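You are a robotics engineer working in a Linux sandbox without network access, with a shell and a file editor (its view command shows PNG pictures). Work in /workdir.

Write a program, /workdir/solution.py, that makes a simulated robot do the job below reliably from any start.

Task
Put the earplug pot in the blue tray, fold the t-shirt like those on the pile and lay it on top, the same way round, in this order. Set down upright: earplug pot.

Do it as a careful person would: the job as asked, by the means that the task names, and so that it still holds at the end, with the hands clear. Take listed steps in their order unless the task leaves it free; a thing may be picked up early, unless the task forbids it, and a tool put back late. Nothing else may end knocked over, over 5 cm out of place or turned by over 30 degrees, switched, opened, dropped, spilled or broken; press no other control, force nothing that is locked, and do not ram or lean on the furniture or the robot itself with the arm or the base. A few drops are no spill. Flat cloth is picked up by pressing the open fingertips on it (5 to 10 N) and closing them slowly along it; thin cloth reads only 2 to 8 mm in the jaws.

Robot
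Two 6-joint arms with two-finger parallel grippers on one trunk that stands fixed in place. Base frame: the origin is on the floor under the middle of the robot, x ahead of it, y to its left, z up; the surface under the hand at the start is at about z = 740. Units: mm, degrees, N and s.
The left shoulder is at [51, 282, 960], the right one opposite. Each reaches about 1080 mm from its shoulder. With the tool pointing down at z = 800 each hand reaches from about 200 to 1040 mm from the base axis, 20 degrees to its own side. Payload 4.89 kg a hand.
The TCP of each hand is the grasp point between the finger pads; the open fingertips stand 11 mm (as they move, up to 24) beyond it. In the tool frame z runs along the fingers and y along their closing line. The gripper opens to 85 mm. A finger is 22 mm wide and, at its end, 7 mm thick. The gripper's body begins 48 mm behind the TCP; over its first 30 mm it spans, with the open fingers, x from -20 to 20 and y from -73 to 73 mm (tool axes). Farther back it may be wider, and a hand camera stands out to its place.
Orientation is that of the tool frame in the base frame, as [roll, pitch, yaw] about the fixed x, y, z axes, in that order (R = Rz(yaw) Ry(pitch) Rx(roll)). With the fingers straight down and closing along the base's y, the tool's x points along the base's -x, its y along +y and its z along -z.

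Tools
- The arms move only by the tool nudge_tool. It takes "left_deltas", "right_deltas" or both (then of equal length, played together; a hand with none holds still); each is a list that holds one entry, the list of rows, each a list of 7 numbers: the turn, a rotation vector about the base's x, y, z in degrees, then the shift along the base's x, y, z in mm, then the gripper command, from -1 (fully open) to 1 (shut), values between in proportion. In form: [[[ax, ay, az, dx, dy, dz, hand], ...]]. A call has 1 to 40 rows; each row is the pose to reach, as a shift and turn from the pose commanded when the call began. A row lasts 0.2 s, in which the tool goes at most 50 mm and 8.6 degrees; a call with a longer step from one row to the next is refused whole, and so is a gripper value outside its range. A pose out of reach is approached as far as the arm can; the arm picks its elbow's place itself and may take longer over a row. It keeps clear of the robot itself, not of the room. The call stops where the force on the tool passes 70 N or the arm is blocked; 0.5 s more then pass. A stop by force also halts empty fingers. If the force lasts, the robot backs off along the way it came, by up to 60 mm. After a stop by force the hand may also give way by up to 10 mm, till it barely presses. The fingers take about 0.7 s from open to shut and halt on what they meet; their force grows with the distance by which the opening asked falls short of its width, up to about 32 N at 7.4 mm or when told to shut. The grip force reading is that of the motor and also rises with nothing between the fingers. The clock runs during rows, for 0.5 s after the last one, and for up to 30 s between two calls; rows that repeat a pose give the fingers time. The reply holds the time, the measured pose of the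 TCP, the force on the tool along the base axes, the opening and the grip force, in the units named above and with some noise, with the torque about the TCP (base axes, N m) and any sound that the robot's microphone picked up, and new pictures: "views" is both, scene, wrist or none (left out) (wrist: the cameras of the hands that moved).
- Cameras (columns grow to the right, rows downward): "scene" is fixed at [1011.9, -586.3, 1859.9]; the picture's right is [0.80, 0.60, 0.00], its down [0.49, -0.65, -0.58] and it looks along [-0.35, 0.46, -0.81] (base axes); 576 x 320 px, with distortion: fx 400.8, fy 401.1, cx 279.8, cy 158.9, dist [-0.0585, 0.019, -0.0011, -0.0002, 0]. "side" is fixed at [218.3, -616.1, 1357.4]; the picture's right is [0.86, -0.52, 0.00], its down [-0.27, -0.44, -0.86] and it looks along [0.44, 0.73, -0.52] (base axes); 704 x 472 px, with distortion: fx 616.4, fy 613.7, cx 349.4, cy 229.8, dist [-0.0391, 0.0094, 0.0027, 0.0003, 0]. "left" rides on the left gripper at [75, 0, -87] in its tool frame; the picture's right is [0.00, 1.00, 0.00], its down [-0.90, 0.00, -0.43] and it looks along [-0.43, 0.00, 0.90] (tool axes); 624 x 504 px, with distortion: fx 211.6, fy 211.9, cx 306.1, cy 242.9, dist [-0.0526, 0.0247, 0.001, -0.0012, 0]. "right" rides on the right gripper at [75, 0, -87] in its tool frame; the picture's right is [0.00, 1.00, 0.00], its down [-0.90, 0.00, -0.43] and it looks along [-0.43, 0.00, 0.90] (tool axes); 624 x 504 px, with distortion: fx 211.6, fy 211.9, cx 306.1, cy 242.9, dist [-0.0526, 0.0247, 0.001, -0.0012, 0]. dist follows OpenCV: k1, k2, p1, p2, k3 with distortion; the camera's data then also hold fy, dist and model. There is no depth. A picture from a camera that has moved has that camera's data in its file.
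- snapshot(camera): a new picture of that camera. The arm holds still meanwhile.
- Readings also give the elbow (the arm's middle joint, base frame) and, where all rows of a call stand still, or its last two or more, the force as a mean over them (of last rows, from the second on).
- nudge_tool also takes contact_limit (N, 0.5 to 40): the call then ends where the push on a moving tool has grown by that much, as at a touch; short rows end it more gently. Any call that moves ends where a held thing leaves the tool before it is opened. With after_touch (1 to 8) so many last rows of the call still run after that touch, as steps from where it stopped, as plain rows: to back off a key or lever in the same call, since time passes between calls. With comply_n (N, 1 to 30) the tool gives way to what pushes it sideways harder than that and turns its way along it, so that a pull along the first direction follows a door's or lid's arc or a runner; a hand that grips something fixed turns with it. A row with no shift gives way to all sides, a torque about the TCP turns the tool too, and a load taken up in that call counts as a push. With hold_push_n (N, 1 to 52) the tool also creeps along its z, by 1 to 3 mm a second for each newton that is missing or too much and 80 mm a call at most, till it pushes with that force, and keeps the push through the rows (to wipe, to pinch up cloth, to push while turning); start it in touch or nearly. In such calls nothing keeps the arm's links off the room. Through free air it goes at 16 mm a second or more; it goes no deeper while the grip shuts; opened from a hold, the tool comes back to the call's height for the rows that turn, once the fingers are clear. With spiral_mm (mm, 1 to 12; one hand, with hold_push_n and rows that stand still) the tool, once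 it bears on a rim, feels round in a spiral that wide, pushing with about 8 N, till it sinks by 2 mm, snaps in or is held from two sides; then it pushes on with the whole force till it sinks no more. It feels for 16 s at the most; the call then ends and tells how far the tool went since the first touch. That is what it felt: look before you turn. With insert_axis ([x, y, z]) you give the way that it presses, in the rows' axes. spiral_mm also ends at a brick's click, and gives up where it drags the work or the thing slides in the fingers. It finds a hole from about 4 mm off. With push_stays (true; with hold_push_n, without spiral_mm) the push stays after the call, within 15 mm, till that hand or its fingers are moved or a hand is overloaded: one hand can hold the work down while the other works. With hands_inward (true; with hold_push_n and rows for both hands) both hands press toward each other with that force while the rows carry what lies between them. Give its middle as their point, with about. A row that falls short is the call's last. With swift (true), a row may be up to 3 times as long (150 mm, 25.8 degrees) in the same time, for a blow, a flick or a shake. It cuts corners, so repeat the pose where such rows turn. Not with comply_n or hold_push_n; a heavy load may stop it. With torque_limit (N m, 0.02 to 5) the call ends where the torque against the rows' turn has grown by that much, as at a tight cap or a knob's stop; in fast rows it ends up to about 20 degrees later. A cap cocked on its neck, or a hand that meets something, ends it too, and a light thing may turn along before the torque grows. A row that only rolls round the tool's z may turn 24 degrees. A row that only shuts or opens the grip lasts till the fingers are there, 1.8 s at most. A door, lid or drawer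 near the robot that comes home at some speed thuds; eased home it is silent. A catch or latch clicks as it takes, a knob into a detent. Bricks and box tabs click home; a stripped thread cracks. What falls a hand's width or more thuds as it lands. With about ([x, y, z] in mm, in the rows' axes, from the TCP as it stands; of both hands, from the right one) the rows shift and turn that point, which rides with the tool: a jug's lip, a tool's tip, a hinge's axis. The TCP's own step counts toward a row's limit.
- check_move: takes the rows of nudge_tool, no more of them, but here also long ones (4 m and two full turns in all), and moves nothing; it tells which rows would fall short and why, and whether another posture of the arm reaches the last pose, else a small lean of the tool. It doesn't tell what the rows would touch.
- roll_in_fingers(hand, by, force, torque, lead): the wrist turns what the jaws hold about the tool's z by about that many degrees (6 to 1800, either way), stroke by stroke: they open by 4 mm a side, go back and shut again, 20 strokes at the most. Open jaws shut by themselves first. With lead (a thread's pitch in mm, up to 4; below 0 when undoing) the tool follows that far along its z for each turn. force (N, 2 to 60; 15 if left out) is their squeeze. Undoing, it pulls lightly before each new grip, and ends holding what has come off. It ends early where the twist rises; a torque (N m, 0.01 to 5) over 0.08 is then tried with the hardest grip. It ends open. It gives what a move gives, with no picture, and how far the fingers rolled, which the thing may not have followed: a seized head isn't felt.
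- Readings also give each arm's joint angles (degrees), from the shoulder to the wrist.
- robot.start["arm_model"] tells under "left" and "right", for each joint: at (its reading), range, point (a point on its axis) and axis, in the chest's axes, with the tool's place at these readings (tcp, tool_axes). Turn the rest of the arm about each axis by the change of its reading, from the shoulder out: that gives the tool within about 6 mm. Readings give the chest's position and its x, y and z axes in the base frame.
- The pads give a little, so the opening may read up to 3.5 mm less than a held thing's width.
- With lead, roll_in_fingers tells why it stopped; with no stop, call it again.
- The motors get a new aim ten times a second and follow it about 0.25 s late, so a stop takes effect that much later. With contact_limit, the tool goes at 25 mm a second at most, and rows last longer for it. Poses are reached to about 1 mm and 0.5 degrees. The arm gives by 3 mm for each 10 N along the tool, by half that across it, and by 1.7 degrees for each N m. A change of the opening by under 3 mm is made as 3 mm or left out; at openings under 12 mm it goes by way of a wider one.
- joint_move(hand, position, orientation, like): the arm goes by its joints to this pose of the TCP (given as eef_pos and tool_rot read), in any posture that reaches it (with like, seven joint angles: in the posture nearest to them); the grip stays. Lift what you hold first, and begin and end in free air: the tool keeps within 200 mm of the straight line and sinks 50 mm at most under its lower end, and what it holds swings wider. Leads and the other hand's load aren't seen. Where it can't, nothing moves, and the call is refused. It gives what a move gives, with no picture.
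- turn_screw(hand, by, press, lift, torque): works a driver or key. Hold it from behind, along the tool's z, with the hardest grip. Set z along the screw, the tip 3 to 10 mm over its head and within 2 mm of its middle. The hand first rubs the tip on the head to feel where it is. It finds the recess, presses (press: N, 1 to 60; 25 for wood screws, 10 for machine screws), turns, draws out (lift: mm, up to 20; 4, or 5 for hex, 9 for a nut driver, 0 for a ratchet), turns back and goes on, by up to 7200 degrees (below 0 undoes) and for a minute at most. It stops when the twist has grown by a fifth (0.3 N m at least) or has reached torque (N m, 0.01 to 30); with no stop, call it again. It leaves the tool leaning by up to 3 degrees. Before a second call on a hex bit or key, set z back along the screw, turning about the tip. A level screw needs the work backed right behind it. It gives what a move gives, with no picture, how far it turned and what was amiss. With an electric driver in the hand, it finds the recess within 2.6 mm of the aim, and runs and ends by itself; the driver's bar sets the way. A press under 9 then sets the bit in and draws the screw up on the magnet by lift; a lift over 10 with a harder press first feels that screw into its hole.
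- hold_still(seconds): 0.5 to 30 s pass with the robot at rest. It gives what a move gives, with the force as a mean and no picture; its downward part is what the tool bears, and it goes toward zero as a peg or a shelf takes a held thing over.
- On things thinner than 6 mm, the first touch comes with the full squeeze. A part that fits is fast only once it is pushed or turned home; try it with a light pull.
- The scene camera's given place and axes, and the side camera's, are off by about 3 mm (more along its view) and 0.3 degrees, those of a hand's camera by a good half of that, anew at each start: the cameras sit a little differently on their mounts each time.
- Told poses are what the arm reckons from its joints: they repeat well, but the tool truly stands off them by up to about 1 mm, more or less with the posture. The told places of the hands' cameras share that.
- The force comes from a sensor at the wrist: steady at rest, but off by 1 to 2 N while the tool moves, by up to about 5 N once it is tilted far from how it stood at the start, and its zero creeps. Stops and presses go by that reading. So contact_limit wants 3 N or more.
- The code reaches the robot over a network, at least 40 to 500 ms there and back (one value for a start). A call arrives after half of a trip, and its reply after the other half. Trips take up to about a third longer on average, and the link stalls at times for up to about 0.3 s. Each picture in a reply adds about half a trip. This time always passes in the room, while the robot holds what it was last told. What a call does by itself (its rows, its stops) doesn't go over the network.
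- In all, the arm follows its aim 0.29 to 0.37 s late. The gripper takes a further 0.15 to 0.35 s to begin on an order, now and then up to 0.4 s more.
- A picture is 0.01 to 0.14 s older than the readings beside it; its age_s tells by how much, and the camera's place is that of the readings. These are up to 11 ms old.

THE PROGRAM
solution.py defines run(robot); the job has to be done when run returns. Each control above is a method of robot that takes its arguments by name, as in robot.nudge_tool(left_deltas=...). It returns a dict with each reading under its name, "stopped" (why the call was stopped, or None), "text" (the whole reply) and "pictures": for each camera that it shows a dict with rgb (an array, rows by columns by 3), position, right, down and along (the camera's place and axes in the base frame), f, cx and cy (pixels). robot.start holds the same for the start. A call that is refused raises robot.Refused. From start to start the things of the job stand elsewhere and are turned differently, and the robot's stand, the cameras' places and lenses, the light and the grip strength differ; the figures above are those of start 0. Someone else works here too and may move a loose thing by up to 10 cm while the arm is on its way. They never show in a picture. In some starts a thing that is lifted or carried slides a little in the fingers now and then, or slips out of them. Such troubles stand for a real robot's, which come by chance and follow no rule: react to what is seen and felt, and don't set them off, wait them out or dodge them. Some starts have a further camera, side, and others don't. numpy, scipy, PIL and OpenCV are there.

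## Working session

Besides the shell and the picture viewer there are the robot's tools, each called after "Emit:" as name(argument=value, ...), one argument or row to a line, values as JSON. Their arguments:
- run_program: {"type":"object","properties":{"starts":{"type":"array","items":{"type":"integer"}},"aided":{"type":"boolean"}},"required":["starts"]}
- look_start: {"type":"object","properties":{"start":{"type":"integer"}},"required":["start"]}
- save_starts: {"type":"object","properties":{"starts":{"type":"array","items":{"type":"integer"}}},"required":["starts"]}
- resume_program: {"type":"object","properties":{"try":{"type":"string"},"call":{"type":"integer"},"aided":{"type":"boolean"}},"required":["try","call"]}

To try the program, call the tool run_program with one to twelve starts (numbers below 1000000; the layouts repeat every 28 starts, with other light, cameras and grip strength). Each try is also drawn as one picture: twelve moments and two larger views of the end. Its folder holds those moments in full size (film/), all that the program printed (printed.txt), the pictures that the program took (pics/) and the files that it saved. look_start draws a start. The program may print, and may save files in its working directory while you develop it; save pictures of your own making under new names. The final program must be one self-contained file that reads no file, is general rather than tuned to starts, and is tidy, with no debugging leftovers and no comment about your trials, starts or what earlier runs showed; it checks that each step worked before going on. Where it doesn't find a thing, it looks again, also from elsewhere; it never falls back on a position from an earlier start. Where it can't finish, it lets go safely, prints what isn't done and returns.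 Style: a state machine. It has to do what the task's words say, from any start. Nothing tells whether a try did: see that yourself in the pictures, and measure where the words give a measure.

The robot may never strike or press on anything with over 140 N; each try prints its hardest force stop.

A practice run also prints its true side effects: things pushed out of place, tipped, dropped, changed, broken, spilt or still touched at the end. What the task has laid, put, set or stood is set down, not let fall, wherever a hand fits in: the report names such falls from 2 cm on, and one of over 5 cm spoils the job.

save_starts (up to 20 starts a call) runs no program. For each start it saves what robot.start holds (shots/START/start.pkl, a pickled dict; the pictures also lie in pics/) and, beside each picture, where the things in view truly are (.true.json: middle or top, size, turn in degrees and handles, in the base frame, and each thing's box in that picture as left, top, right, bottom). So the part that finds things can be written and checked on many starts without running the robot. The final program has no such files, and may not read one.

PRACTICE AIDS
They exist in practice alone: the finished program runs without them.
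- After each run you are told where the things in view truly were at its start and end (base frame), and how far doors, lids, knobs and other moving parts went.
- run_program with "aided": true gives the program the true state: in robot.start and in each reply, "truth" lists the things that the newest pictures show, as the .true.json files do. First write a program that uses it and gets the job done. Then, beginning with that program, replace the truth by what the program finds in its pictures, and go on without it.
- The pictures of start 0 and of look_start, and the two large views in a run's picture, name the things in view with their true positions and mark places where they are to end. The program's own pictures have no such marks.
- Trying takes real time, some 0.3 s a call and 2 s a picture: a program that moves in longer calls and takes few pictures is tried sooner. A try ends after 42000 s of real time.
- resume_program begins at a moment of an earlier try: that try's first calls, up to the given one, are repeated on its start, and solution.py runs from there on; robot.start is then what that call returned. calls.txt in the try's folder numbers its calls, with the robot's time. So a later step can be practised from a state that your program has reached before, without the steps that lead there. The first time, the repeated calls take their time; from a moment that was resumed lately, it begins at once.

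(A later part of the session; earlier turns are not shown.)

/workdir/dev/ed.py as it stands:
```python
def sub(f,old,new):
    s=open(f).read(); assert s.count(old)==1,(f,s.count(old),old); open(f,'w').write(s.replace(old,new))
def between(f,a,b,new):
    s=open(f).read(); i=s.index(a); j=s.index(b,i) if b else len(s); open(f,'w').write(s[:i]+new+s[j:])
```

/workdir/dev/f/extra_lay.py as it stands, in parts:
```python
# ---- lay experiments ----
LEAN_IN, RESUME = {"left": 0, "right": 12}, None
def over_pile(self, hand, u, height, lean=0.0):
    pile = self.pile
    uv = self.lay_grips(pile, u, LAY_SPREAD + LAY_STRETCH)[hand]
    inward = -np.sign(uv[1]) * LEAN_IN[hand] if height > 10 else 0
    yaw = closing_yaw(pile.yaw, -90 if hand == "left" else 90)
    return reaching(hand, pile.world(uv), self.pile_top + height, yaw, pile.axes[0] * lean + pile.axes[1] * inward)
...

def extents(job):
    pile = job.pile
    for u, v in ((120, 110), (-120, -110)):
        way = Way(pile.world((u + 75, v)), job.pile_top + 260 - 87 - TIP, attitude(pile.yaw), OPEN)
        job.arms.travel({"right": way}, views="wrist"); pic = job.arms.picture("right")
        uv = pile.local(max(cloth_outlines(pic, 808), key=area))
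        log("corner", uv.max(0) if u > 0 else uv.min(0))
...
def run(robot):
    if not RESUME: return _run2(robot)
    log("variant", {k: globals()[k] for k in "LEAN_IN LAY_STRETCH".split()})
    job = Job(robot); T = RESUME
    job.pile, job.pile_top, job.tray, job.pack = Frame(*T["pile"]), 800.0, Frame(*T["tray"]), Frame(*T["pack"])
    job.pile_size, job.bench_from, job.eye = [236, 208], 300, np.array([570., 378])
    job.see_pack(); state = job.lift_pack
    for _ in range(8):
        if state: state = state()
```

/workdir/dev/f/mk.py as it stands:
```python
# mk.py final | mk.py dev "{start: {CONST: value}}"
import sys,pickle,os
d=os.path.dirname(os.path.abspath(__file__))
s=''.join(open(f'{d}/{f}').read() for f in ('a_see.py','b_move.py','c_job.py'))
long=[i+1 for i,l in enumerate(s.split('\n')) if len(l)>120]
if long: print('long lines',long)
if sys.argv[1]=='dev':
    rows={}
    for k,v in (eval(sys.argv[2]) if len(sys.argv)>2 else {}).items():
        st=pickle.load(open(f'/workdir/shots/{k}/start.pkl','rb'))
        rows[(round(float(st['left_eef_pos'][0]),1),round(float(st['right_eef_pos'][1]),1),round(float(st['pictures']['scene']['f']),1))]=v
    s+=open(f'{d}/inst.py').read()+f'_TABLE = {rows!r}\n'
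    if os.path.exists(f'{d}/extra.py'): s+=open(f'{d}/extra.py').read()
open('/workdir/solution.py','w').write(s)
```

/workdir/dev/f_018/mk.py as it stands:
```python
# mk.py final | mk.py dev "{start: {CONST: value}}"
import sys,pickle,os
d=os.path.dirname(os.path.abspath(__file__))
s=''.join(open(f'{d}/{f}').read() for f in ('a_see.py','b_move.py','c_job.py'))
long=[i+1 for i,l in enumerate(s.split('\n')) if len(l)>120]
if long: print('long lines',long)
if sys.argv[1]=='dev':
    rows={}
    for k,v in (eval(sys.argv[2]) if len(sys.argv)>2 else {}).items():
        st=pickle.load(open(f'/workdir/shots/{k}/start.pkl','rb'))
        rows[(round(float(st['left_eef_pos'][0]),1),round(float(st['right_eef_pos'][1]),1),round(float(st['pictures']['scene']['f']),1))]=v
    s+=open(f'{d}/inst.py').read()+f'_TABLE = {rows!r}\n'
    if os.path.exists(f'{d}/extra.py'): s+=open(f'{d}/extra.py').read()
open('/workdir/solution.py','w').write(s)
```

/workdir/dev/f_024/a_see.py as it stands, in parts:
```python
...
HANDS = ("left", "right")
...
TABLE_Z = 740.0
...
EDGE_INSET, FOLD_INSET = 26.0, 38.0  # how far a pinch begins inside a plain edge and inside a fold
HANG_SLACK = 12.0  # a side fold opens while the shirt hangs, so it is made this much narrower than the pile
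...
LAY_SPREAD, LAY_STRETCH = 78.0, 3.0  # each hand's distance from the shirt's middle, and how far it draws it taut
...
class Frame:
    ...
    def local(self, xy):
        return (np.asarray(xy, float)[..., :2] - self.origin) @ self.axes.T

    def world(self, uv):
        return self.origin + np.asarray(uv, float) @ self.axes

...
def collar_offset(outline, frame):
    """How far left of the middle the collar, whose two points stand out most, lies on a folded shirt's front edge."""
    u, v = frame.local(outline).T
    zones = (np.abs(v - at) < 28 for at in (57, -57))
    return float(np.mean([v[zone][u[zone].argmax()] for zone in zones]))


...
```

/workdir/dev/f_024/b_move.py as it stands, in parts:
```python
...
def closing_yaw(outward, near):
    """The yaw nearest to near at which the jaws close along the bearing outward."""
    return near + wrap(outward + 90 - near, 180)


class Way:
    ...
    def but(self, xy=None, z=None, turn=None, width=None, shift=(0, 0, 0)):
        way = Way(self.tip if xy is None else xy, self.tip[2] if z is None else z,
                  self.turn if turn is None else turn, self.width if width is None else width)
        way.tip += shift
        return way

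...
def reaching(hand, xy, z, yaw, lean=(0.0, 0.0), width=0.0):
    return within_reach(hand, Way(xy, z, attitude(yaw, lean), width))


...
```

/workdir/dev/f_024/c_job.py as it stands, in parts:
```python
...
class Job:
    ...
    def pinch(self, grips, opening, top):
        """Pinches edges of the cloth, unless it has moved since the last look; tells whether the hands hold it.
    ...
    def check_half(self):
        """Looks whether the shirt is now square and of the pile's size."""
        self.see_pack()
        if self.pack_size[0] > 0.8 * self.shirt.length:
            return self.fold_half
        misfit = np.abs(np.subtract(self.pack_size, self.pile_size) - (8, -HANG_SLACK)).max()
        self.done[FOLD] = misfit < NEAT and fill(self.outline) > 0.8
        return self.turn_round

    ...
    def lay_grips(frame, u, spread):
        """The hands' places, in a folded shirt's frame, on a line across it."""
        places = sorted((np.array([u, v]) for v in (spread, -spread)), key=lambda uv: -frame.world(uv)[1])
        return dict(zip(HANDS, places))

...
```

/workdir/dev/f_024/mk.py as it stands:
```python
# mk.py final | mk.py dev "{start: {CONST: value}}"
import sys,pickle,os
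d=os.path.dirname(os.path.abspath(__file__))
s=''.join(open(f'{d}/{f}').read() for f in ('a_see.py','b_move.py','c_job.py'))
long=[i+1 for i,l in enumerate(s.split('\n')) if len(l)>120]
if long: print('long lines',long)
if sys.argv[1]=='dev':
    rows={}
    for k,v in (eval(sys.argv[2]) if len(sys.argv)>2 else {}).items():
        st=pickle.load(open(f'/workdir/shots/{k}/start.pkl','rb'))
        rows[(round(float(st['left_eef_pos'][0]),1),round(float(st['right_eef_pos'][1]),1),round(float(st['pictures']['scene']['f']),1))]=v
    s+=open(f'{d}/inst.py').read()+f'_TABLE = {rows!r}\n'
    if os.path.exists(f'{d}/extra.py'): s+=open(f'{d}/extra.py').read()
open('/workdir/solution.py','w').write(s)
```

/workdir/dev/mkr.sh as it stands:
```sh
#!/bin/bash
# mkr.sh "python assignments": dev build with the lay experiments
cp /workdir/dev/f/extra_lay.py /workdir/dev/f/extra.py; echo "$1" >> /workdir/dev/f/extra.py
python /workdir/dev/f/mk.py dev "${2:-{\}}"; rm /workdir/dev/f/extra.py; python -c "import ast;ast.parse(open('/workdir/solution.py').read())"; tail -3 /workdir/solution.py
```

```bash
cd /workdir/dev; cat ed.py; sed -n 30,46p f/a_see.py; sed -n 152,162p f/a_see.py; sed -n 8,20p f/c_job.py; sed -n 460,535p f/c_job.py
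```

```text
def sub(f,old,new):
    s=open(f).read(); assert s.count(old)==1,(f,s.count(old),old); open(f,'w').write(s.replace(old,new))
def between(f,a,b,new):
    s=open(f).read(); i=s.index(a); j=s.index(b,i) if b else len(s); open(f,'w').write(s[:i]+new+s[j:])
POT_GRIP = POT_WIDTH - 6
TRAY_WIDTH, TRAY_HEIGHT, TRAY_FLOOR = 108.0, 35.0, 4.0
PILE_AREA = 100e3  # a pile shows smaller than this, an open shirt larger

# Handling the cloth
EDGE_INSET, FOLD_INSET = 26.0, 38.0  # how far a pinch begins inside a plain edge and inside a fold
HANG_SLACK = 12.0  # a side fold opens while the shirt hangs, so it is made this much narrower than the pile
SLEEVE_SLACK = {-1: 9.0, 1: 14.0}  # for each side, how much farther out than the hem the cuff is folded over
HEM_SHORT = 18.0  # the hem is laid this far short of the shoulders
LAY_SPREAD, LAY_STRETCH = 78.0, 3.0  # each hand's distance from the shirt's middle, and how far it draws it taut
LAY_END = 34.0  # from the fold to the fingertips, once the shirt is laid
PATS = ((29.0, 24.0), (82.0, 40.0))  # how far from the fold, and with what opening, the laid shirt is patted flat
NEAT = 25.0  # how far a neatly folded shirt may be off the pile's size and edges

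POT = "putting the earplug pot in the blue tray"
FOLD = "folding the t-shirt"
LAY = "laying the t-shirt neatly on the pile"
    return float(np.std(u[edge] - np.polyval(np.polyfit(v[edge], u[edge], 1), v[edge])))


def collar_offset(outline, frame):
    """How far left of the middle the collar, whose two points stand out most, lies on a folded shirt's front edge."""
    u, v = frame.local(outline).T
    zones = (np.abs(v - at) < 28 for at in (57, -57))
    return float(np.mean([v[zone][u[zone].argmax()] for zone in zones]))


def over_bench(xy):
    """The state machine: each state is a method that does one step, checks it and gives the next state."""

    def __init__(self, robot):
        self.arms = Arms(robot)
        self.done = dict.fromkeys((POT, FOLD, LAY), False)
        self.scene = self.eye = self.spread = self.outline = self.bench_from = None
        self.pile = self.pile_size = self.pile_top = None
        self.pot = self.tray = self.pot_goal = None
        self.shirt = self.pull_to = self.pack = self.pack_size = None
        self.pot_lean, self.side, self.trail = 0, -1, {}

    @property
    def pile_edge(self):
        return self.turn_round

    def lift_pack(self):
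        """Looks whether the pile is still in its place, then takes the shirt by its fold and lifts it till it hangs.

        The hands take it square to the line from the fold's middle to the collar, so that it hangs straight.
        """
        self.measure_pile()
        u, v = self.pack.local(self.outline).T
        fold = np.mean([np.median(u[(u < 0) & (np.abs(v - at) < 10)]) for at in (LAY_SPREAD, -LAY_SPREAD)])
        skew = bearing((self.pack_size[0], collar_offset(self.outline, self.pack)))
        pack = self.pack.moved((fold, 0), np.clip(skew, -4, 4))
        leans = {"left": pack.axes[0] * 7, "right": pack.axes[0] * 7 + [0, 12]}
        grips, paths = {}, {}
        for hand, uv in self.lay_grips(pack, FOLD_INSET, LAY_SPREAD).items():
            yaw = closing_yaw(pack.yaw, -90 if hand == "left" else 90)
            grips[hand] = pack.world(uv), pack.yaw + 180, yaw, leans[hand]
            paths[hand] = [reaching(hand, pack.world(uv + [ahead, 0]), TABLE_Z + rise, yaw, leans[hand])
                           for ahead, rise in ((0, 35), (50, 120), (110, self.hang + 20))]
        if self.pinch(grips, FOLD_INSET + 12, TABLE_Z + 9) and self.carry(paths, speed=150):
            return self.lay_pack
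        self.see_pack()
        return self.turn_round

    @property
    def hang(self):
        """How far the lifted shirt hangs below the fingertips."""
        return self.pack_size[0] - FOLD_INSET + 8

    def over_pile(self, hand, u, height, lean=0.0):
        """One of the two hands side by side over the pile, closing along it."""
        pile = self.pile
        xy = pile.world(self.lay_grips(pile, u, LAY_SPREAD + LAY_STRETCH)[hand])
        yaw = closing_yaw(pile.yaw, -90 if hand == "left" else 90)
        return reaching(hand, xy, self.pile_top + height, yaw, pile.axes[0] * lean)

    def lay_pack(self):
        """Brings the hanging shirt past the pile's collar edge and draws it back over the pile, face up."""
        high, low = self.hang + 28, self.hang - 15
        first, last = self.pile_size[0] / 2 + 20, LAY_END - self.pack_size[0] / 2
        while first > 0 and not all(in_reach(hand, self.over_pile(hand, first, high)) for hand in HANDS):
            first -= 4
        to_pile, down = {}, {}
        for hand in HANDS:
            up, there = self.arms.now(hand).but(z=self.pile_top + high), self.over_pile(hand, first, high)
            eased = (1 - np.cos(np.linspace(0, np.pi, 17))) / 2
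            to_pile[hand] = [within_reach(hand, up.towards(there, share)) for share in eased] + [there]
            down[hand] = [self.over_pile(hand, first + (last - first) * t, 24 + (low - 24) * (1 - t ** 1.35), 25 * t)
                          for t in np.linspace(0, 1, 15)]
        if self.carry(to_pile) and self.carry(down, final=True, speed=120):
            self.release(HANDS, 40, -self.pile.axes[0] * 25)
            return self.pat_pack
        self.see_pack()
        return self.turn_round

    def pat_pack(self):
        """Pats the fold flat, which the grips leave standing up; each pat ends where the fingertips feel the pile."""
        arms, clear = self.arms, self.pile_top + 62
        for inset, width in PATS:
            down = {hand: self.over_pile(hand, inset - self.pack_size[0] / 2, 4).but(width=width) for hand in HANDS}
            if arms.move({hand: [arms.now(hand).over(clear), way.over(clear)] for hand, way in down.items()}):
                arms.move({hand: [way] for hand, way in down.items()}, speed=25, contact_limit=4)
                arms.move({hand: [way.over(clear)] for hand, way in down.items()}, speed=100)
        return self.check_pile

    def check_pile(self):
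        """Looks whether the shirt lies on the pile face up, the same way round and within its edges."""
        pile, top = self.pile, self.pile_top
        self.look(self.eye, 480)
        pic = self.arms.picture("right")
        facing, printed = collar_first(pic, pile, top + 18), print_frame(pic, pile, top + 18)
        if facing is None or abs(wrap(facing.yaw - pile.yaw)) > 45:
            raise Unfinished("the t-shirt doesn't lie on the pile face up and the same way round")
        beyond = np.abs(pile.local(nearest_outline(pic, top + 12, pile.origin))).max(0) - np.add(self.pile_size, 8) / 2
        self.done[LAY] = beyond.max() < NEAT and distance(printed.origin, pile.origin) < NEAT + 10
        return self.seek_pot
```

```bash
cd /workdir/dev; python - <<'E'
from ed import *
a,c='f/a_see.py','f/c_job.py'
between(a,'HANG_SLACK = 12.0','LAY_SPREAD, LAY_STRETCH','''HANG_SLACK = 8.0  # a side fold opens while the shirt hangs, so it is made this much narrower than the pile
SLEEVE_SLACK = {-1: 1.0, 1: 6.0}  # for each side, how much farther out than the hem the cuff is folded over
HEM_SHORT = 6.0  # the hem is laid this far short of the collar's points
GRIP_LEAN = {"left": 0.0, "right": 12.0}  # how far each hand leans to the shirt's middle when it takes the fold
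TUCK = 10.0  # how much farther both lean while the shirt hangs, which holds its side folds shut
''')
between(a,'def collar_offset','def over_bench','''def collar_offset(outline, frame):
    """How far left of the middle the collar's two points lie on a folded shirt's front edge; 0 if they are hidden."""
    uv = frame.local(outline)
    zones = (uv[np.abs(uv[:, 1] - at) < half] for at, half in ((57, 28), (-57, 28), (0, 15)))
    left, right, neck = (zone[zone[:, 0].argmax()] for zone in zones)
    return float(left[1] + right[1]) / 2 if min(left[0], right[0]) > neck[0] + 5 else 0.0


''')
sub(c,'(8, -HANG_SLACK)','(8, -2 * HANG_SLACK)')
between(c,'        leans = {"left": pack.axes[0] * 7','        if self.pinch(grips, FOLD_INSET','''        grips, paths = {}, {}
        for hand, uv in self.lay_grips(pack, FOLD_INSET, LAY_SPREAD).items():
            yaw, inward = closing_yaw(pack.yaw, -90 if hand == "left" else 90), -np.sign(uv[1]) * pack.axes[1]
            lean = 7 * pack.axes[0] + GRIP_LEAN[hand] * inward
            grips[hand] = pack.world(uv), pack.yaw + 180, yaw, lean
            paths[hand] = [reaching(hand, pack.world(uv + [ahead, 0]), TABLE_Z + rise, yaw, lean + tuck * inward)
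                           for ahead, rise, tuck in ((0, 35, 0), (50, 120, TUCK), (110, self.hang + 20, TUCK))]
''')
between(c,'    def over_pile','    def lay_pack','''    def over_pile(self, hand, u, height, lean=0.0, laden=True):
        """One of the two hands side by side over the pile, closing along it; lean is towards the collar."""
        pile = self.pile
        uv = self.lay_grips(pile, u, LAY_SPREAD + LAY_STRETCH)[hand]
        aside = -np.sign(uv[1]) * (GRIP_LEAN[hand] + TUCK) if laden else 0.0
        yaw = closing_yaw(pile.yaw, -90 if hand == "left" else 90)
        return reaching(hand, pile.world(uv), self.pile_top + height, yaw, (lean, aside) @ pile.axes)

''')
sub(c,'''            down = {hand: self.over_pile(hand, inset - self.pack_size[0] / 2, 4).but(width=width) for hand in HANDS}
''','''            u = inset - self.pack_size[0] / 2
            down = {hand: self.over_pile(hand, u, 4, laden=False).but(width=width) for hand in HANDS}
''')
s=open('f/extra_lay.py').read(); i=s.index('LEAN_IN, RESUME'); j=s.index('def extents')
s=s[:i]+'RESUME = None\n'+s[j:]; s=s.replace('"LEAN_IN LAY_STRETCH"','"TUCK LAY_STRETCH"'); open('f/extra_lay.py','w').write(s)
E
python f/mk.py final; for n in 0 3 14 17 22 23; do python sim2.py $n 0 2>&1 | tail -3; done; for s in $(seq 1 24); do python sim2.py 0 $s 2>&1 | tail -2 | tr '\n' ' '; echo; done
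```

```text
Done.
Done.
Done.
Done.
Done.
Done.
1 hem [439. 338.] 1 pile [ 521. -149.] -3 Done. 
2 hem [413. 356.] 3 pile [ 576. -210.] -3 Done. 
3 hem [474. 295.] 2 pile [ 619. -262.] 2 Done. 
4 hem [448. 320.] -3 pile [ 555. -281.] -11 Done. 
5 hem [403. 326.] -3 pile [ 531. -160.] -3 Done. 
6 hem [322. 235.] -3 pile [ 482. -309.] 6 Done. 
7 hem [412. 204.] -5 pile [ 509. -190.] -10 Done. 
8 hem [424. 342.] -1 pile [ 504. -374.] -13 Done. 
9 hem [390. 287.] 3 pile [ 489. -124.] 3 Done. 
10 hem [392. 347.] -3 pile [ 553. -340.] 4 Done. 
11 hem [344. 260.] 1 pile [ 480. -339.] 6 Done. 
12 hem [366. 358.] -3 pile [ 506. -284.] -10 Done. 
13 hem [373. 329.] -4 pile [ 552. -155.] -6 Done. 
14 hem [491. 316.] 5 pile [ 608. -126.] -7 Done. 
15 hem [368. 298.] -4 pile [ 518. -282.] -11 Done. 
16 hem [425. 245.] -4 pile [ 536. -209.] -15 Done. 
17 hem [385. 368.] 1 pile [ 516. -199.] 0 Done. 
18 hem [343. 288.] 3 pile [ 476. -127.] -12 Done. 
19 hem [398. 354.] -2 pile [ 486. -295.] 2 Done. 
20 hem [407. 286.] 1 pile [ 498. -187.] -1 Done. 
21 hem [356. 298.] 5 pile [ 512. -145.] 1 Done. 
22 hem [449. 360.] 4 pile [ 561. -146.] 7 Done. 
23 hem [381. 238.] 5 pile [ 529. -165.] -11 Done. 
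24 hem [381. 239.] 1 pile [ 564. -225.] -2 Done. 
```

Emit:
save_starts(
  starts=[42,43,44,45,46,47,48,49,50,51,122,97],
)

```text
shots/42: start.pkl, pics/000_scene.true.json, pics/000_right.true.json, pics/000_left.true.json, pics/000_side.true.json
shots/43: start.pkl, pics/000_scene.true.json, pics/000_right.true.json, pics/000_left.true.json, pics/000_side.true.json
shots/44: start.pkl, pics/000_scene.true.json, pics/000_right.true.json, pics/000_left.true.json, pics/000_side.true.json
shots/45: start.pkl, pics/000_scene.true.json, pics/000_right.true.json, pics/000_left.true.json, pics/000_side.true.json
shots/46: start.pkl, pics/000_scene.true.json, pics/000_right.true.json, pics/000_left.true.json, pics/000_side.true.json
shots/47: start.pkl, pics/000_scene.true.json, pics/000_right.true.json, pics/000_left.true.json, pics/000_side.true.json
shots/48: start.pkl, pics/000_scene.true.json, pics/000_right.true.json, pics/000_left.true.json, pics/000_side.true.json
shots/49: start.pkl, pics/000_scene.true.json, pics/000_right.true.json, pics/000_left.true.json, pics/000_side.true.json
shots/50: start.pkl, pics/000_scene.true.json, pics/000_right.true.json, pics/000_left.true.json, pics/000_side.true.json
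shots/51: start.pkl, pics/000_scene.true.json, pics/000_right.true.json, pics/000_left.true.json, pics/000_side.true.json
shots/122: start.pkl, pics/000_scene.true.json, pics/000_right.true.json, pics/000_left.true.json, pics/000_side.true.json
shots/97: start.pkl, pics/000_scene.true.json, pics/000_right.true.json, pics/000_left.true.json, pics/000_side.true.json
```

```bash
cd /workdir/dev; ./mkr.sh "" "{k: dict(TUCK=16.0) for k in (43,45,47,49,50,97)}"; grep -c . /workdir/solution.py; grep "^_TABLE" /workdir/solution.py | cut -c1-300
```

```text
    for _ in range(8):
        if state: state = state()

1105
_TABLE = {(507.9, -157.4, 334.9): {'TUCK': 16.0}, (606.1, -161.5, 325.4): {'TUCK': 16.0}, (622.5, -93.3, 356.4): {'TUCK': 16.0}, (539.1, -330.1, 417.7): {'TUCK': 16.0}, (562.9, -218.2, 417.7): {'TUCK': 16.0}, (534.2, -346.8, 355.3): {'TUCK': 16.0}}
```

Emit:
run_program(
  starts=[42,43,44,45,46,47,48,49,50,51,122,97],
  aided=true,
)

```text
start 42: the program ran to its end; ended at 165 s after 46 calls; force stops 0; side effects: none; picture: runs/029_start42/film.png
truly, at the start (base frame, mm): earplug pot middle [601.0, -70.0, 766.0], turned -144.0 degrees; tray top [792.0, -148.0, 744.0], turned -84.0 degrees; small t-shirt middle [580.0, 270.0, 742.0], its own corners (two of the hem, then the upper outer ends) [[324.0, 82.0, 742.0], [317.0, 447.0, 742.0], [701.0, 547.0, 743.0], [713.0, -2.0, 743.0]], the middle of its top edge [804.0, 275.0, 742.0], 100% lying open; folded t-shirt middle [541.0, -269.0, 792.0], turned -70.0 degrees; folded t-shirt middle [545.0, -261.0, 771.0], turned -69.0 degrees; folded t-shirt middle [543.0, -267.0, 750.0], turned -72.0 degrees; blue tray middle [792.0, -148.0, 757.0], turned -84.0 degrees
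truly, at the end (base frame, mm): earplug pot middle [794.0, -145.0, 770.0], turned -104.0 degrees; tray top [792.0, -148.0, 744.0], turned -84.0 degrees; small t-shirt middle [525.0, -270.0, 816.0], its own corners (two of the hem, then the upper outer ends) [[601.0, -199.0, 815.0], [622.0, -270.0, 808.0], [540.0, -199.0, 817.0], [596.0, -288.0, 837.0]], the middle of its top edge [644.0, -218.0, 804.0], 27% lying open; folded t-shirt middle [541.0, -269.0, 792.0], turned -70.0 degrees; folded t-shirt middle [545.0, -261.0, 771.0], turned -69.0 degrees; folded t-shirt middle [543.0, -267.0, 750.0], turned -72.0 degrees; blue tray middle [792.0, -148.0, 757.0], turned -84.0 degrees
Done.

start 43: the program ran to its end; ended at 219 s after 72 calls; force stops 0; side effects: none; picture: runs/029_start43/film.png
truly, at the start (base frame, mm): earplug pot middle [750.0, 69.0, 766.0], turned 49.0 degrees; tray top [850.0, -153.0, 744.0], turned -83.0 degrees; small t-shirt middle [739.0, 346.0, 742.0], its own corners (two of the hem, then the upper outer ends) [[477.0, 167.0, 742.0], [482.0, 532.0, 742.0], [870.0, 618.0, 743.0], [862.0, 70.0, 743.0]], the middle of its top edge [963.0, 343.0, 742.0], 100% lying open; folded t-shirt middle [615.0, -150.0, 792.0], turned -92.0 degrees; folded t-shirt middle [619.0, -146.0, 771.0], turned -91.0 degrees; folded t-shirt middle [614.0, -154.0, 750.0], turned -94.0 degrees; blue tray middle [850.0, -153.0, 757.0], turned -83.0 degrees
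truly, at the end (base frame, mm): earplug pot middle [853.0, -156.0, 770.0], turned 49.0 degrees; tray top [850.0, -153.0, 744.0], turned -83.0 degrees; small t-shirt middle [606.0, -145.0, 814.0], its own corners (two of the hem, then the upper outer ends) [[706.0, -85.0, 810.0], [707.0, -181.0, 813.0], [656.0, -93.0, 811.0], [649.0, -193.0, 816.0]], the middle of its top edge [734.0, -155.0, 803.0], 29% lying open; folded t-shirt middle [615.0, -150.0, 792.0], turned -92.0 degrees; folded t-shirt middle [619.0, -146.0, 771.0], turned -91.0 degrees; folded t-shirt middle [614.0, -154.0, 750.0], turned -94.0 degrees; blue tray middle [850.0, -153.0, 757.0], turned -83.0 degrees
Done.

start 44: the program ran to its end; ended at 173 s after 53 calls; force stops 0; side effects: none; picture: runs/029_start44/film.png
truly, at the start (base frame, mm): earplug pot middle [861.0, -18.0, 766.0], turned 122.0 degrees; tray top [900.0, -129.0, 744.0], turned -69.0 degrees; small t-shirt middle [787.0, 339.0, 742.0], its own corners (two of the hem, then the upper outer ends) [[520.0, 168.0, 742.0], [535.0, 533.0, 742.0], [925.0, 608.0, 742.0], [902.0, 60.0, 742.0]], the middle of its top edge [1011.0, 330.0, 742.0], 100% lying open; folded t-shirt middle [632.0, -161.0, 792.0], turned -84.0 degrees; folded t-shirt middle [639.0, -150.0, 771.0], turned -82.0 degrees; folded t-shirt middle [635.0, -159.0, 750.0], turned -85.0 degrees; blue tray middle [900.0, -129.0, 757.0], turned -69.0 degrees
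truly, at the end (base frame, mm): earplug pot middle [903.0, -129.0, 770.0], turned 115.0 degrees; tray top [900.0, -129.0, 744.0], turned -69.0 degrees; small t-shirt middle [630.0, -160.0, 815.0], its own corners (two of the hem, then the upper outer ends) [[723.0, -103.0, 812.0], [737.0, -210.0, 806.0], [668.0, -95.0, 811.0], [687.0, -212.0, 829.0]], the middle of its top edge [755.0, -146.0, 797.0], 27% lying open; folded t-shirt middle [632.0, -161.0, 792.0], turned -84.0 degrees; folded t-shirt middle [639.0, -150.0, 771.0], turned -82.0 degrees; folded t-shirt middle [635.0, -159.0, 750.0], turned -85.0 degrees; blue tray middle [900.0, -129.0, 757.0], turned -69.0 degrees
Done.

start 45: the program ran to its end; ended at 158 s after 48 calls; force stops 0; side effects: none; picture: runs/029_start45/film.png
truly, at the start (base frame, mm): earplug pot middle [818.0, -22.0, 766.0], turned -26.0 degrees; tray top [888.0, -140.0, 744.0], turned -54.0 degrees; small t-shirt middle [698.0, 315.0, 742.0], its own corners (two of the hem, then the upper outer ends) [[445.0, 124.0, 742.0], [433.0, 489.0, 742.0], [816.0, 594.0, 743.0], [834.0, 45.0, 742.0]], the middle of its top edge [922.0, 323.0, 742.0], 100% lying open; folded t-shirt middle [564.0, -107.0, 792.0], turned -91.0 degrees; folded t-shirt middle [569.0, -102.0, 771.0], turned -90.0 degrees; folded t-shirt middle [563.0, -110.0, 750.0], turned -93.0 degrees
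truly, at the end (base frame, mm): earplug pot middle [886.0, -140.0, 770.0], turned -26.0 degrees; tray top [888.0, -140.0, 744.0], turned -54.0 degrees; small t-shirt middle [553.0, -107.0, 816.0], its own corners (two of the hem, then the upper outer ends) [[656.0, -86.0, 811.0], [643.0, -159.0, 815.0], [592.0, -49.0, 816.0], [607.0, -152.0, 833.0]], the middle of its top edge [686.0, -100.0, 800.0], 26% lying open; folded t-shirt middle [564.0, -107.0, 792.0], turned -91.0 degrees; folded t-shirt middle [569.0, -102.0, 771.0], turned -90.0 degrees; folded t-shirt middle [563.0, -110.0, 750.0], turned -93.0 degrees; blue tray middle [888.0, -140.0, 757.0], turned -54.0 degrees
Done.

start 46: the program ran to its end; ended at 153 s after 47 calls; force stops 0; side effects: none; picture: runs/029_start46/film.png
truly, at the start (base frame, mm): earplug pot middle [797.0, -28.0, 766.0], turned 109.0 degrees; tray top [850.0, -225.0, 744.0], turned -103.0 degrees; small t-shirt middle [751.0, 267.0, 742.0], its own corners (two of the hem, then the upper outer ends) [[474.0, 113.0, 742.0], [512.0, 475.0, 742.0], [906.0, 527.0, 743.0], [848.0, -19.0, 743.0]], the middle of its top edge [974.0, 243.0, 742.0], 100% lying open; folded t-shirt middle [620.0, -241.0, 792.0], turned -85.0 degrees; folded t-shirt middle [627.0, -231.0, 771.0], turned -84.0 degrees; folded t-shirt middle [622.0, -239.0, 750.0], turned -86.0 degrees; blue tray middle [850.0, -225.0, 757.0], turned -103.0 degrees
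truly, at the end (base frame, mm): earplug pot middle [850.0, -227.0, 770.0], turned 109.0 degrees; tray top [850.0, -225.0, 744.0], turned -103.0 degrees; small t-shirt middle [610.0, -241.0, 814.0], its own corners (two of the hem, then the upper outer ends) [[720.0, -190.0, 813.0], [730.0, -270.0, 810.0], [637.0, -175.0, 812.0], [661.0, -278.0, 822.0]], the middle of its top edge [732.0, -233.0, 808.0], 27% lying open; folded t-shirt middle [620.0, -241.0, 792.0], turned -85.0 degrees; folded t-shirt middle [627.0, -231.0, 771.0], turned -84.0 degrees; folded t-shirt middle [622.0, -239.0, 750.0], turned -86.0 degrees; blue tray middle [850.0, -225.0, 757.0], turned -103.0 degrees
Done.

start 47: the program ran to its end; ended at 148 s after 47 calls; force stops 0; side effects: none; picture: runs/029_start47/film.png
truly, at the start (base frame, mm): earplug pot middle [695.0, 26.0, 766.0], turned -66.0 degrees; tray top [816.0, -194.0, 744.0], turned -54.0 degrees; small t-shirt middle [783.0, 284.0, 742.0], its own corners (two of the hem, then the upper outer ends) [[511.0, 121.0, 742.0], [537.0, 485.0, 742.0], [930.0, 549.0, 743.0], [889.0, 1.0, 743.0]], the middle of its top edge [1006.0, 268.0, 742.0], 100% lying open; folded t-shirt middle [571.0, -151.0, 792.0], turned -85.0 degrees; folded t-shirt middle [578.0, -140.0, 771.0], turned -84.0 degrees; folded t-shirt middle [574.0, -149.0, 750.0], turned -87.0 degrees; blue tray middle [816.0, -194.0, 757.0], turned -54.0 degrees
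truly, at the end (base frame, mm): earplug pot middle [817.0, -193.0, 770.0], turned -79.0 degrees; tray top [816.0, -194.0, 744.0], turned -54.0 degrees; small t-shirt middle [563.0, -149.0, 815.0], its own corners (two of the hem, then the upper outer ends) [[663.0, -113.0, 811.0], [663.0, -197.0, 815.0], [608.0, -88.0, 819.0], [623.0, -193.0, 834.0]], the middle of its top edge [691.0, -134.0, 801.0], 27% lying open; folded t-shirt middle [571.0, -151.0, 792.0], turned -85.0 degrees; folded t-shirt middle [578.0, -140.0, 771.0], turned -84.0 degrees; folded t-shirt middle [574.0, -149.0, 750.0], turned -87.0 degrees; blue tray middle [816.0, -194.0, 757.0], turned -54.0 degrees
Done.

start 48: the program ran to its end; ended at 170 s after 48 calls; force stops 0; side effects: none; picture: runs/029_start48/film.png
truly, at the start (base frame, mm): earplug pot middle [694.0, -4.0, 766.0], turned 165.0 degrees; tray top [829.0, -222.0, 744.0], turned -144.0 degrees; small t-shirt middle [705.0, 279.0, 742.0], its own corners (two of the hem, then the upper outer ends) [[455.0, 84.0, 742.0], [437.0, 449.0, 742.0], [818.0, 560.0, 743.0], [845.0, 11.0, 743.0]], the middle of its top edge [929.0, 290.0, 742.0], 100% lying open; folded t-shirt middle [569.0, -213.0, 792.0], turned -91.0 degrees; folded t-shirt middle [574.0, -207.0, 771.0], turned -90.0 degrees; folded t-shirt middle [567.0, -215.0, 750.0], turned -92.0 degrees; blue tray middle [829.0, -222.0, 757.0], turned -144.0 degrees
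truly, at the end (base frame, mm): earplug pot middle [828.0, -220.0, 770.0], turned 165.0 degrees; tray top [829.0, -222.0, 744.0], turned -144.0 degrees; small t-shirt middle [560.0, -203.0, 815.0], its own corners (two of the hem, then the upper outer ends) [[657.0, -156.0, 825.0], [667.0, -238.0, 812.0], [600.0, -140.0, 814.0], [612.0, -247.0, 824.0]], the middle of its top edge [683.0, -203.0, 804.0], 27% lying open; folded t-shirt middle [569.0, -213.0, 792.0], turned -91.0 degrees; folded t-shirt middle [574.0, -207.0, 771.0], turned -90.0 degrees; folded t-shirt middle [567.0, -215.0, 750.0], turned -92.0 degrees; blue tray middle [829.0, -222.0, 757.0], turned -144.0 degrees
Done.

start 49: the program ran to its end; ended at 146 s after 46 calls; force stops 0; side effects: none; picture: runs/029_start49/film.png
truly, at the start (base frame, mm): earplug pot middle [746.0, -154.0, 766.0], turned -100.0 degrees; tray top [751.0, -331.0, 744.0], turned -73.0 degrees; small t-shirt middle [582.0, 213.0, 742.0], its own corners (two of the hem, then the upper outer ends) [[321.0, 32.0, 742.0], [324.0, 397.0, 742.0], [711.0, 486.0, 743.0], [707.0, -63.0, 742.0]], the middle of its top edge [806.0, 211.0, 742.0], 100% lying open; blue tray middle [751.0, -331.0, 757.0], turned -73.0 degrees; folded t-shirt middle [481.0, -140.0, 792.0], turned -86.0 degrees; carton middle [1000.0, -400.0, 810.0], turned -94.0 degrees; folded t-shirt middle [489.0, -131.0, 771.0], turned -85.0 degrees; folded t-shirt middle [484.0, -139.0, 750.0], turned -88.0 degrees; pen pot middle [1050.0, -150.0, 789.0], turned -90.0 degrees
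truly, at the end (base frame, mm): earplug pot middle [751.0, -331.0, 770.0], turned -101.0 degrees; tray top [751.0, -331.0, 744.0], turned -73.0 degrees; small t-shirt middle [458.0, -143.0, 815.0], its own corners (two of the hem, then the upper outer ends) [[528.0, -94.0, 817.0], [550.0, -181.0, 806.0], [512.0, -85.0, 812.0], [510.0, -206.0, 832.0]], the middle of its top edge [592.0, -125.0, 804.0], 26% lying open; folded t-shirt middle [481.0, -140.0, 792.0], turned -86.0 degrees; folded t-shirt middle [489.0, -131.0, 771.0], turned -85.0 degrees; folded t-shirt middle [484.0, -139.0, 750.0], turned -88.0 degrees; blue tray middle [751.0, -331.0, 757.0], turned -73.0 degrees
Done.

start 50: the program ran to its end; ended at 150 s after 47 calls; force stops 0; side effects: none; picture: runs/029_start50/film.png
truly, at the start (base frame, mm): earplug pot middle [867.0, -132.0, 766.0], turned -180.0 degrees; tray top [804.0, -275.0, 744.0], turned -95.0 degrees; small t-shirt middle [622.0, 222.0, 742.0], its own corners (two of the hem, then the upper outer ends) [[359.0, 44.0, 742.0], [366.0, 409.0, 742.0], [754.0, 494.0, 743.0], [744.0, -55.0, 743.0]], the middle of its top edge [846.0, 217.0, 742.0], 100% lying open; folded t-shirt middle [543.0, -157.0, 792.0], turned -112.0 degrees; folded t-shirt middle [549.0, -155.0, 771.0], turned -111.0 degrees; folded t-shirt middle [541.0, -157.0, 750.0], turned -114.0 degrees; blue tray middle [804.0, -275.0, 757.0], turned -95.0 degrees
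truly, at the end (base frame, mm): earplug pot middle [803.0, -276.0, 770.0], turned 180.0 degrees; tray top [804.0, -275.0, 744.0], turned -95.0 degrees; small t-shirt middle [537.0, -154.0, 816.0], its own corners (two of the hem, then the upper outer ends) [[651.0, -149.0, 808.0], [608.0, -235.0, 813.0], [610.0, -122.0, 814.0], [561.0, -225.0, 834.0]], the middle of its top edge [657.0, -196.0, 802.0], 27% lying open; folded t-shirt middle [543.0, -157.0, 792.0], turned -112.0 degrees; folded t-shirt middle [549.0, -155.0, 771.0], turned -111.0 degrees; folded t-shirt middle [541.0, -157.0, 750.0], turned -114.0 degrees; blue tray middle [804.0, -275.0, 757.0], turned -95.0 degrees
Done.

start 51: the program ran to its end; ended at 163 s after 48 calls; force stops 0; side effects: none; picture: runs/029_start51/film.png
truly, at the start (base frame, mm): earplug pot middle [717.0, -14.0, 766.0], turned -116.0 degrees; tray top [716.0, -133.0, 744.0], turned -80.0 degrees; small t-shirt middle [641.0, 387.0, 742.0], its own corners (two of the hem, then the upper outer ends) [[375.0, 213.0, 742.0], [388.0, 578.0, 742.0], [777.0, 656.0, 743.0], [758.0, 108.0, 743.0]], the middle of its top edge [865.0, 379.0, 742.0], 100% lying open; folded t-shirt middle [470.0, -53.0, 792.0], turned -88.0 degrees; blue tray middle [716.0, -133.0, 757.0], turned -80.0 degrees; folded t-shirt middle [478.0, -46.0, 771.0], turned -87.0 degrees; folded t-shirt middle [470.0, -54.0, 750.0], turned -90.0 degrees; carton middle [1000.0, -250.0, 810.0], turned -94.0 degrees
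truly, at the end (base frame, mm): earplug pot middle [716.0, -132.0, 770.0], turned -77.0 degrees; tray top [716.0, -133.0, 744.0], turned -80.0 degrees; small t-shirt middle [464.0, -55.0, 815.0], its own corners (two of the hem, then the upper outer ends) [[562.0, -1.0, 807.0], [545.0, -110.0, 807.0], [518.0, 7.0, 821.0], [526.0, -101.0, 826.0]], the middle of its top edge [596.0, -45.0, 794.0], 29% lying open; folded t-shirt middle [470.0, -53.0, 792.0], turned -88.0 degrees; folded t-shirt middle [478.0, -46.0, 771.0], turned -87.0 degrees; folded t-shirt middle [470.0, -54.0, 750.0], turned -90.0 degrees; blue tray middle [716.0, -133.0, 757.0], turned -80.0 degrees
Done.

start 122: the program ran to its end; ended at 162 s after 48 calls; force stops 0; side effects: none; picture: runs/029_start122/film.png
truly, at the start (base frame, mm): earplug pot middle [686.0, -187.0, 766.0], turned -9.0 degrees; tray top [916.0, -151.0, 744.0], turned 82.0 degrees; small t-shirt middle [685.0, 170.0, 742.0], its own corners (two of the hem, then the upper outer ends) [[437.0, -28.0, 742.0], [414.0, 336.0, 742.0], [794.0, 452.0, 743.0], [829.0, -96.0, 743.0]], the middle of its top edge [909.0, 184.0, 742.0], 100% lying open; folded t-shirt middle [585.0, -369.0, 792.0], turned -104.0 degrees; folded t-shirt middle [590.0, -372.0, 771.0], turned -103.0 degrees; folded t-shirt middle [583.0, -375.0, 750.0], turned -106.0 degrees
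truly, at the end (base frame, mm): earplug pot middle [917.0, -152.0, 770.0], turned -13.0 degrees; tray top [916.0, -151.0, 744.0], turned 82.0 degrees; small t-shirt middle [579.0, -367.0, 814.0], its own corners (two of the hem, then the upper outer ends) [[700.0, -353.0, 809.0], [685.0, -432.0, 812.0], [635.0, -317.0, 812.0], [597.0, -436.0, 819.0]], the middle of its top edge [696.0, -403.0, 809.0], 27% lying open; blue tray middle [916.0, -151.0, 757.0], turned 82.0 degrees; folded t-shirt middle [585.0, -369.0, 792.0], turned -104.0 degrees; folded t-shirt middle [590.0, -372.0, 771.0], turned -103.0 degrees; folded t-shirt middle [583.0, -375.0, 750.0], turned -106.0 degrees
Done.

start 97: the program ran to its end; ended at 157 s after 47 calls; force stops 0; side effects: none; picture: runs/029_start97/film.png
truly, at the start (base frame, mm): earplug pot middle [827.0, -234.0, 766.0], turned 160.0 degrees; tray top [824.0, -370.0, 744.0], turned -78.0 degrees; small t-shirt middle [689.0, 161.0, 742.0], its own corners (two of the hem, then the upper outer ends) [[430.0, -23.0, 742.0], [428.0, 342.0, 742.0], [815.0, 436.0, 743.0], [817.0, -113.0, 742.0]], the middle of its top edge [913.0, 162.0, 742.0], 100% lying open; folded t-shirt middle [588.0, -362.0, 792.0], turned -92.0 degrees; folded t-shirt middle [593.0, -358.0, 771.0], turned -91.0 degrees; folded t-shirt middle [587.0, -366.0, 750.0], turned -93.0 degrees; blue tray middle [824.0, -370.0, 757.0], turned -78.0 degrees
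truly, at the end (base frame, mm): earplug pot middle [821.0, -372.0, 770.0], turned 168.0 degrees; tray top [824.0, -370.0, 744.0], turned -78.0 degrees; small t-shirt middle [583.0, -377.0, 816.0], its own corners (two of the hem, then the upper outer ends) [[684.0, -332.0, 805.0], [676.0, -428.0, 807.0], [630.0, -316.0, 813.0], [638.0, -418.0, 829.0]], the middle of its top edge [713.0, -389.0, 797.0], 27% lying open; folded t-shirt middle [588.0, -362.0, 792.0], turned -92.0 degrees; folded t-shirt middle [593.0, -358.0, 771.0], turned -91.0 degrees; folded t-shirt middle [587.0, -366.0, 750.0], turned -93.0 degrees; blue tray middle [824.0, -370.0, 757.0], turned -78.0 degrees
Done.
```

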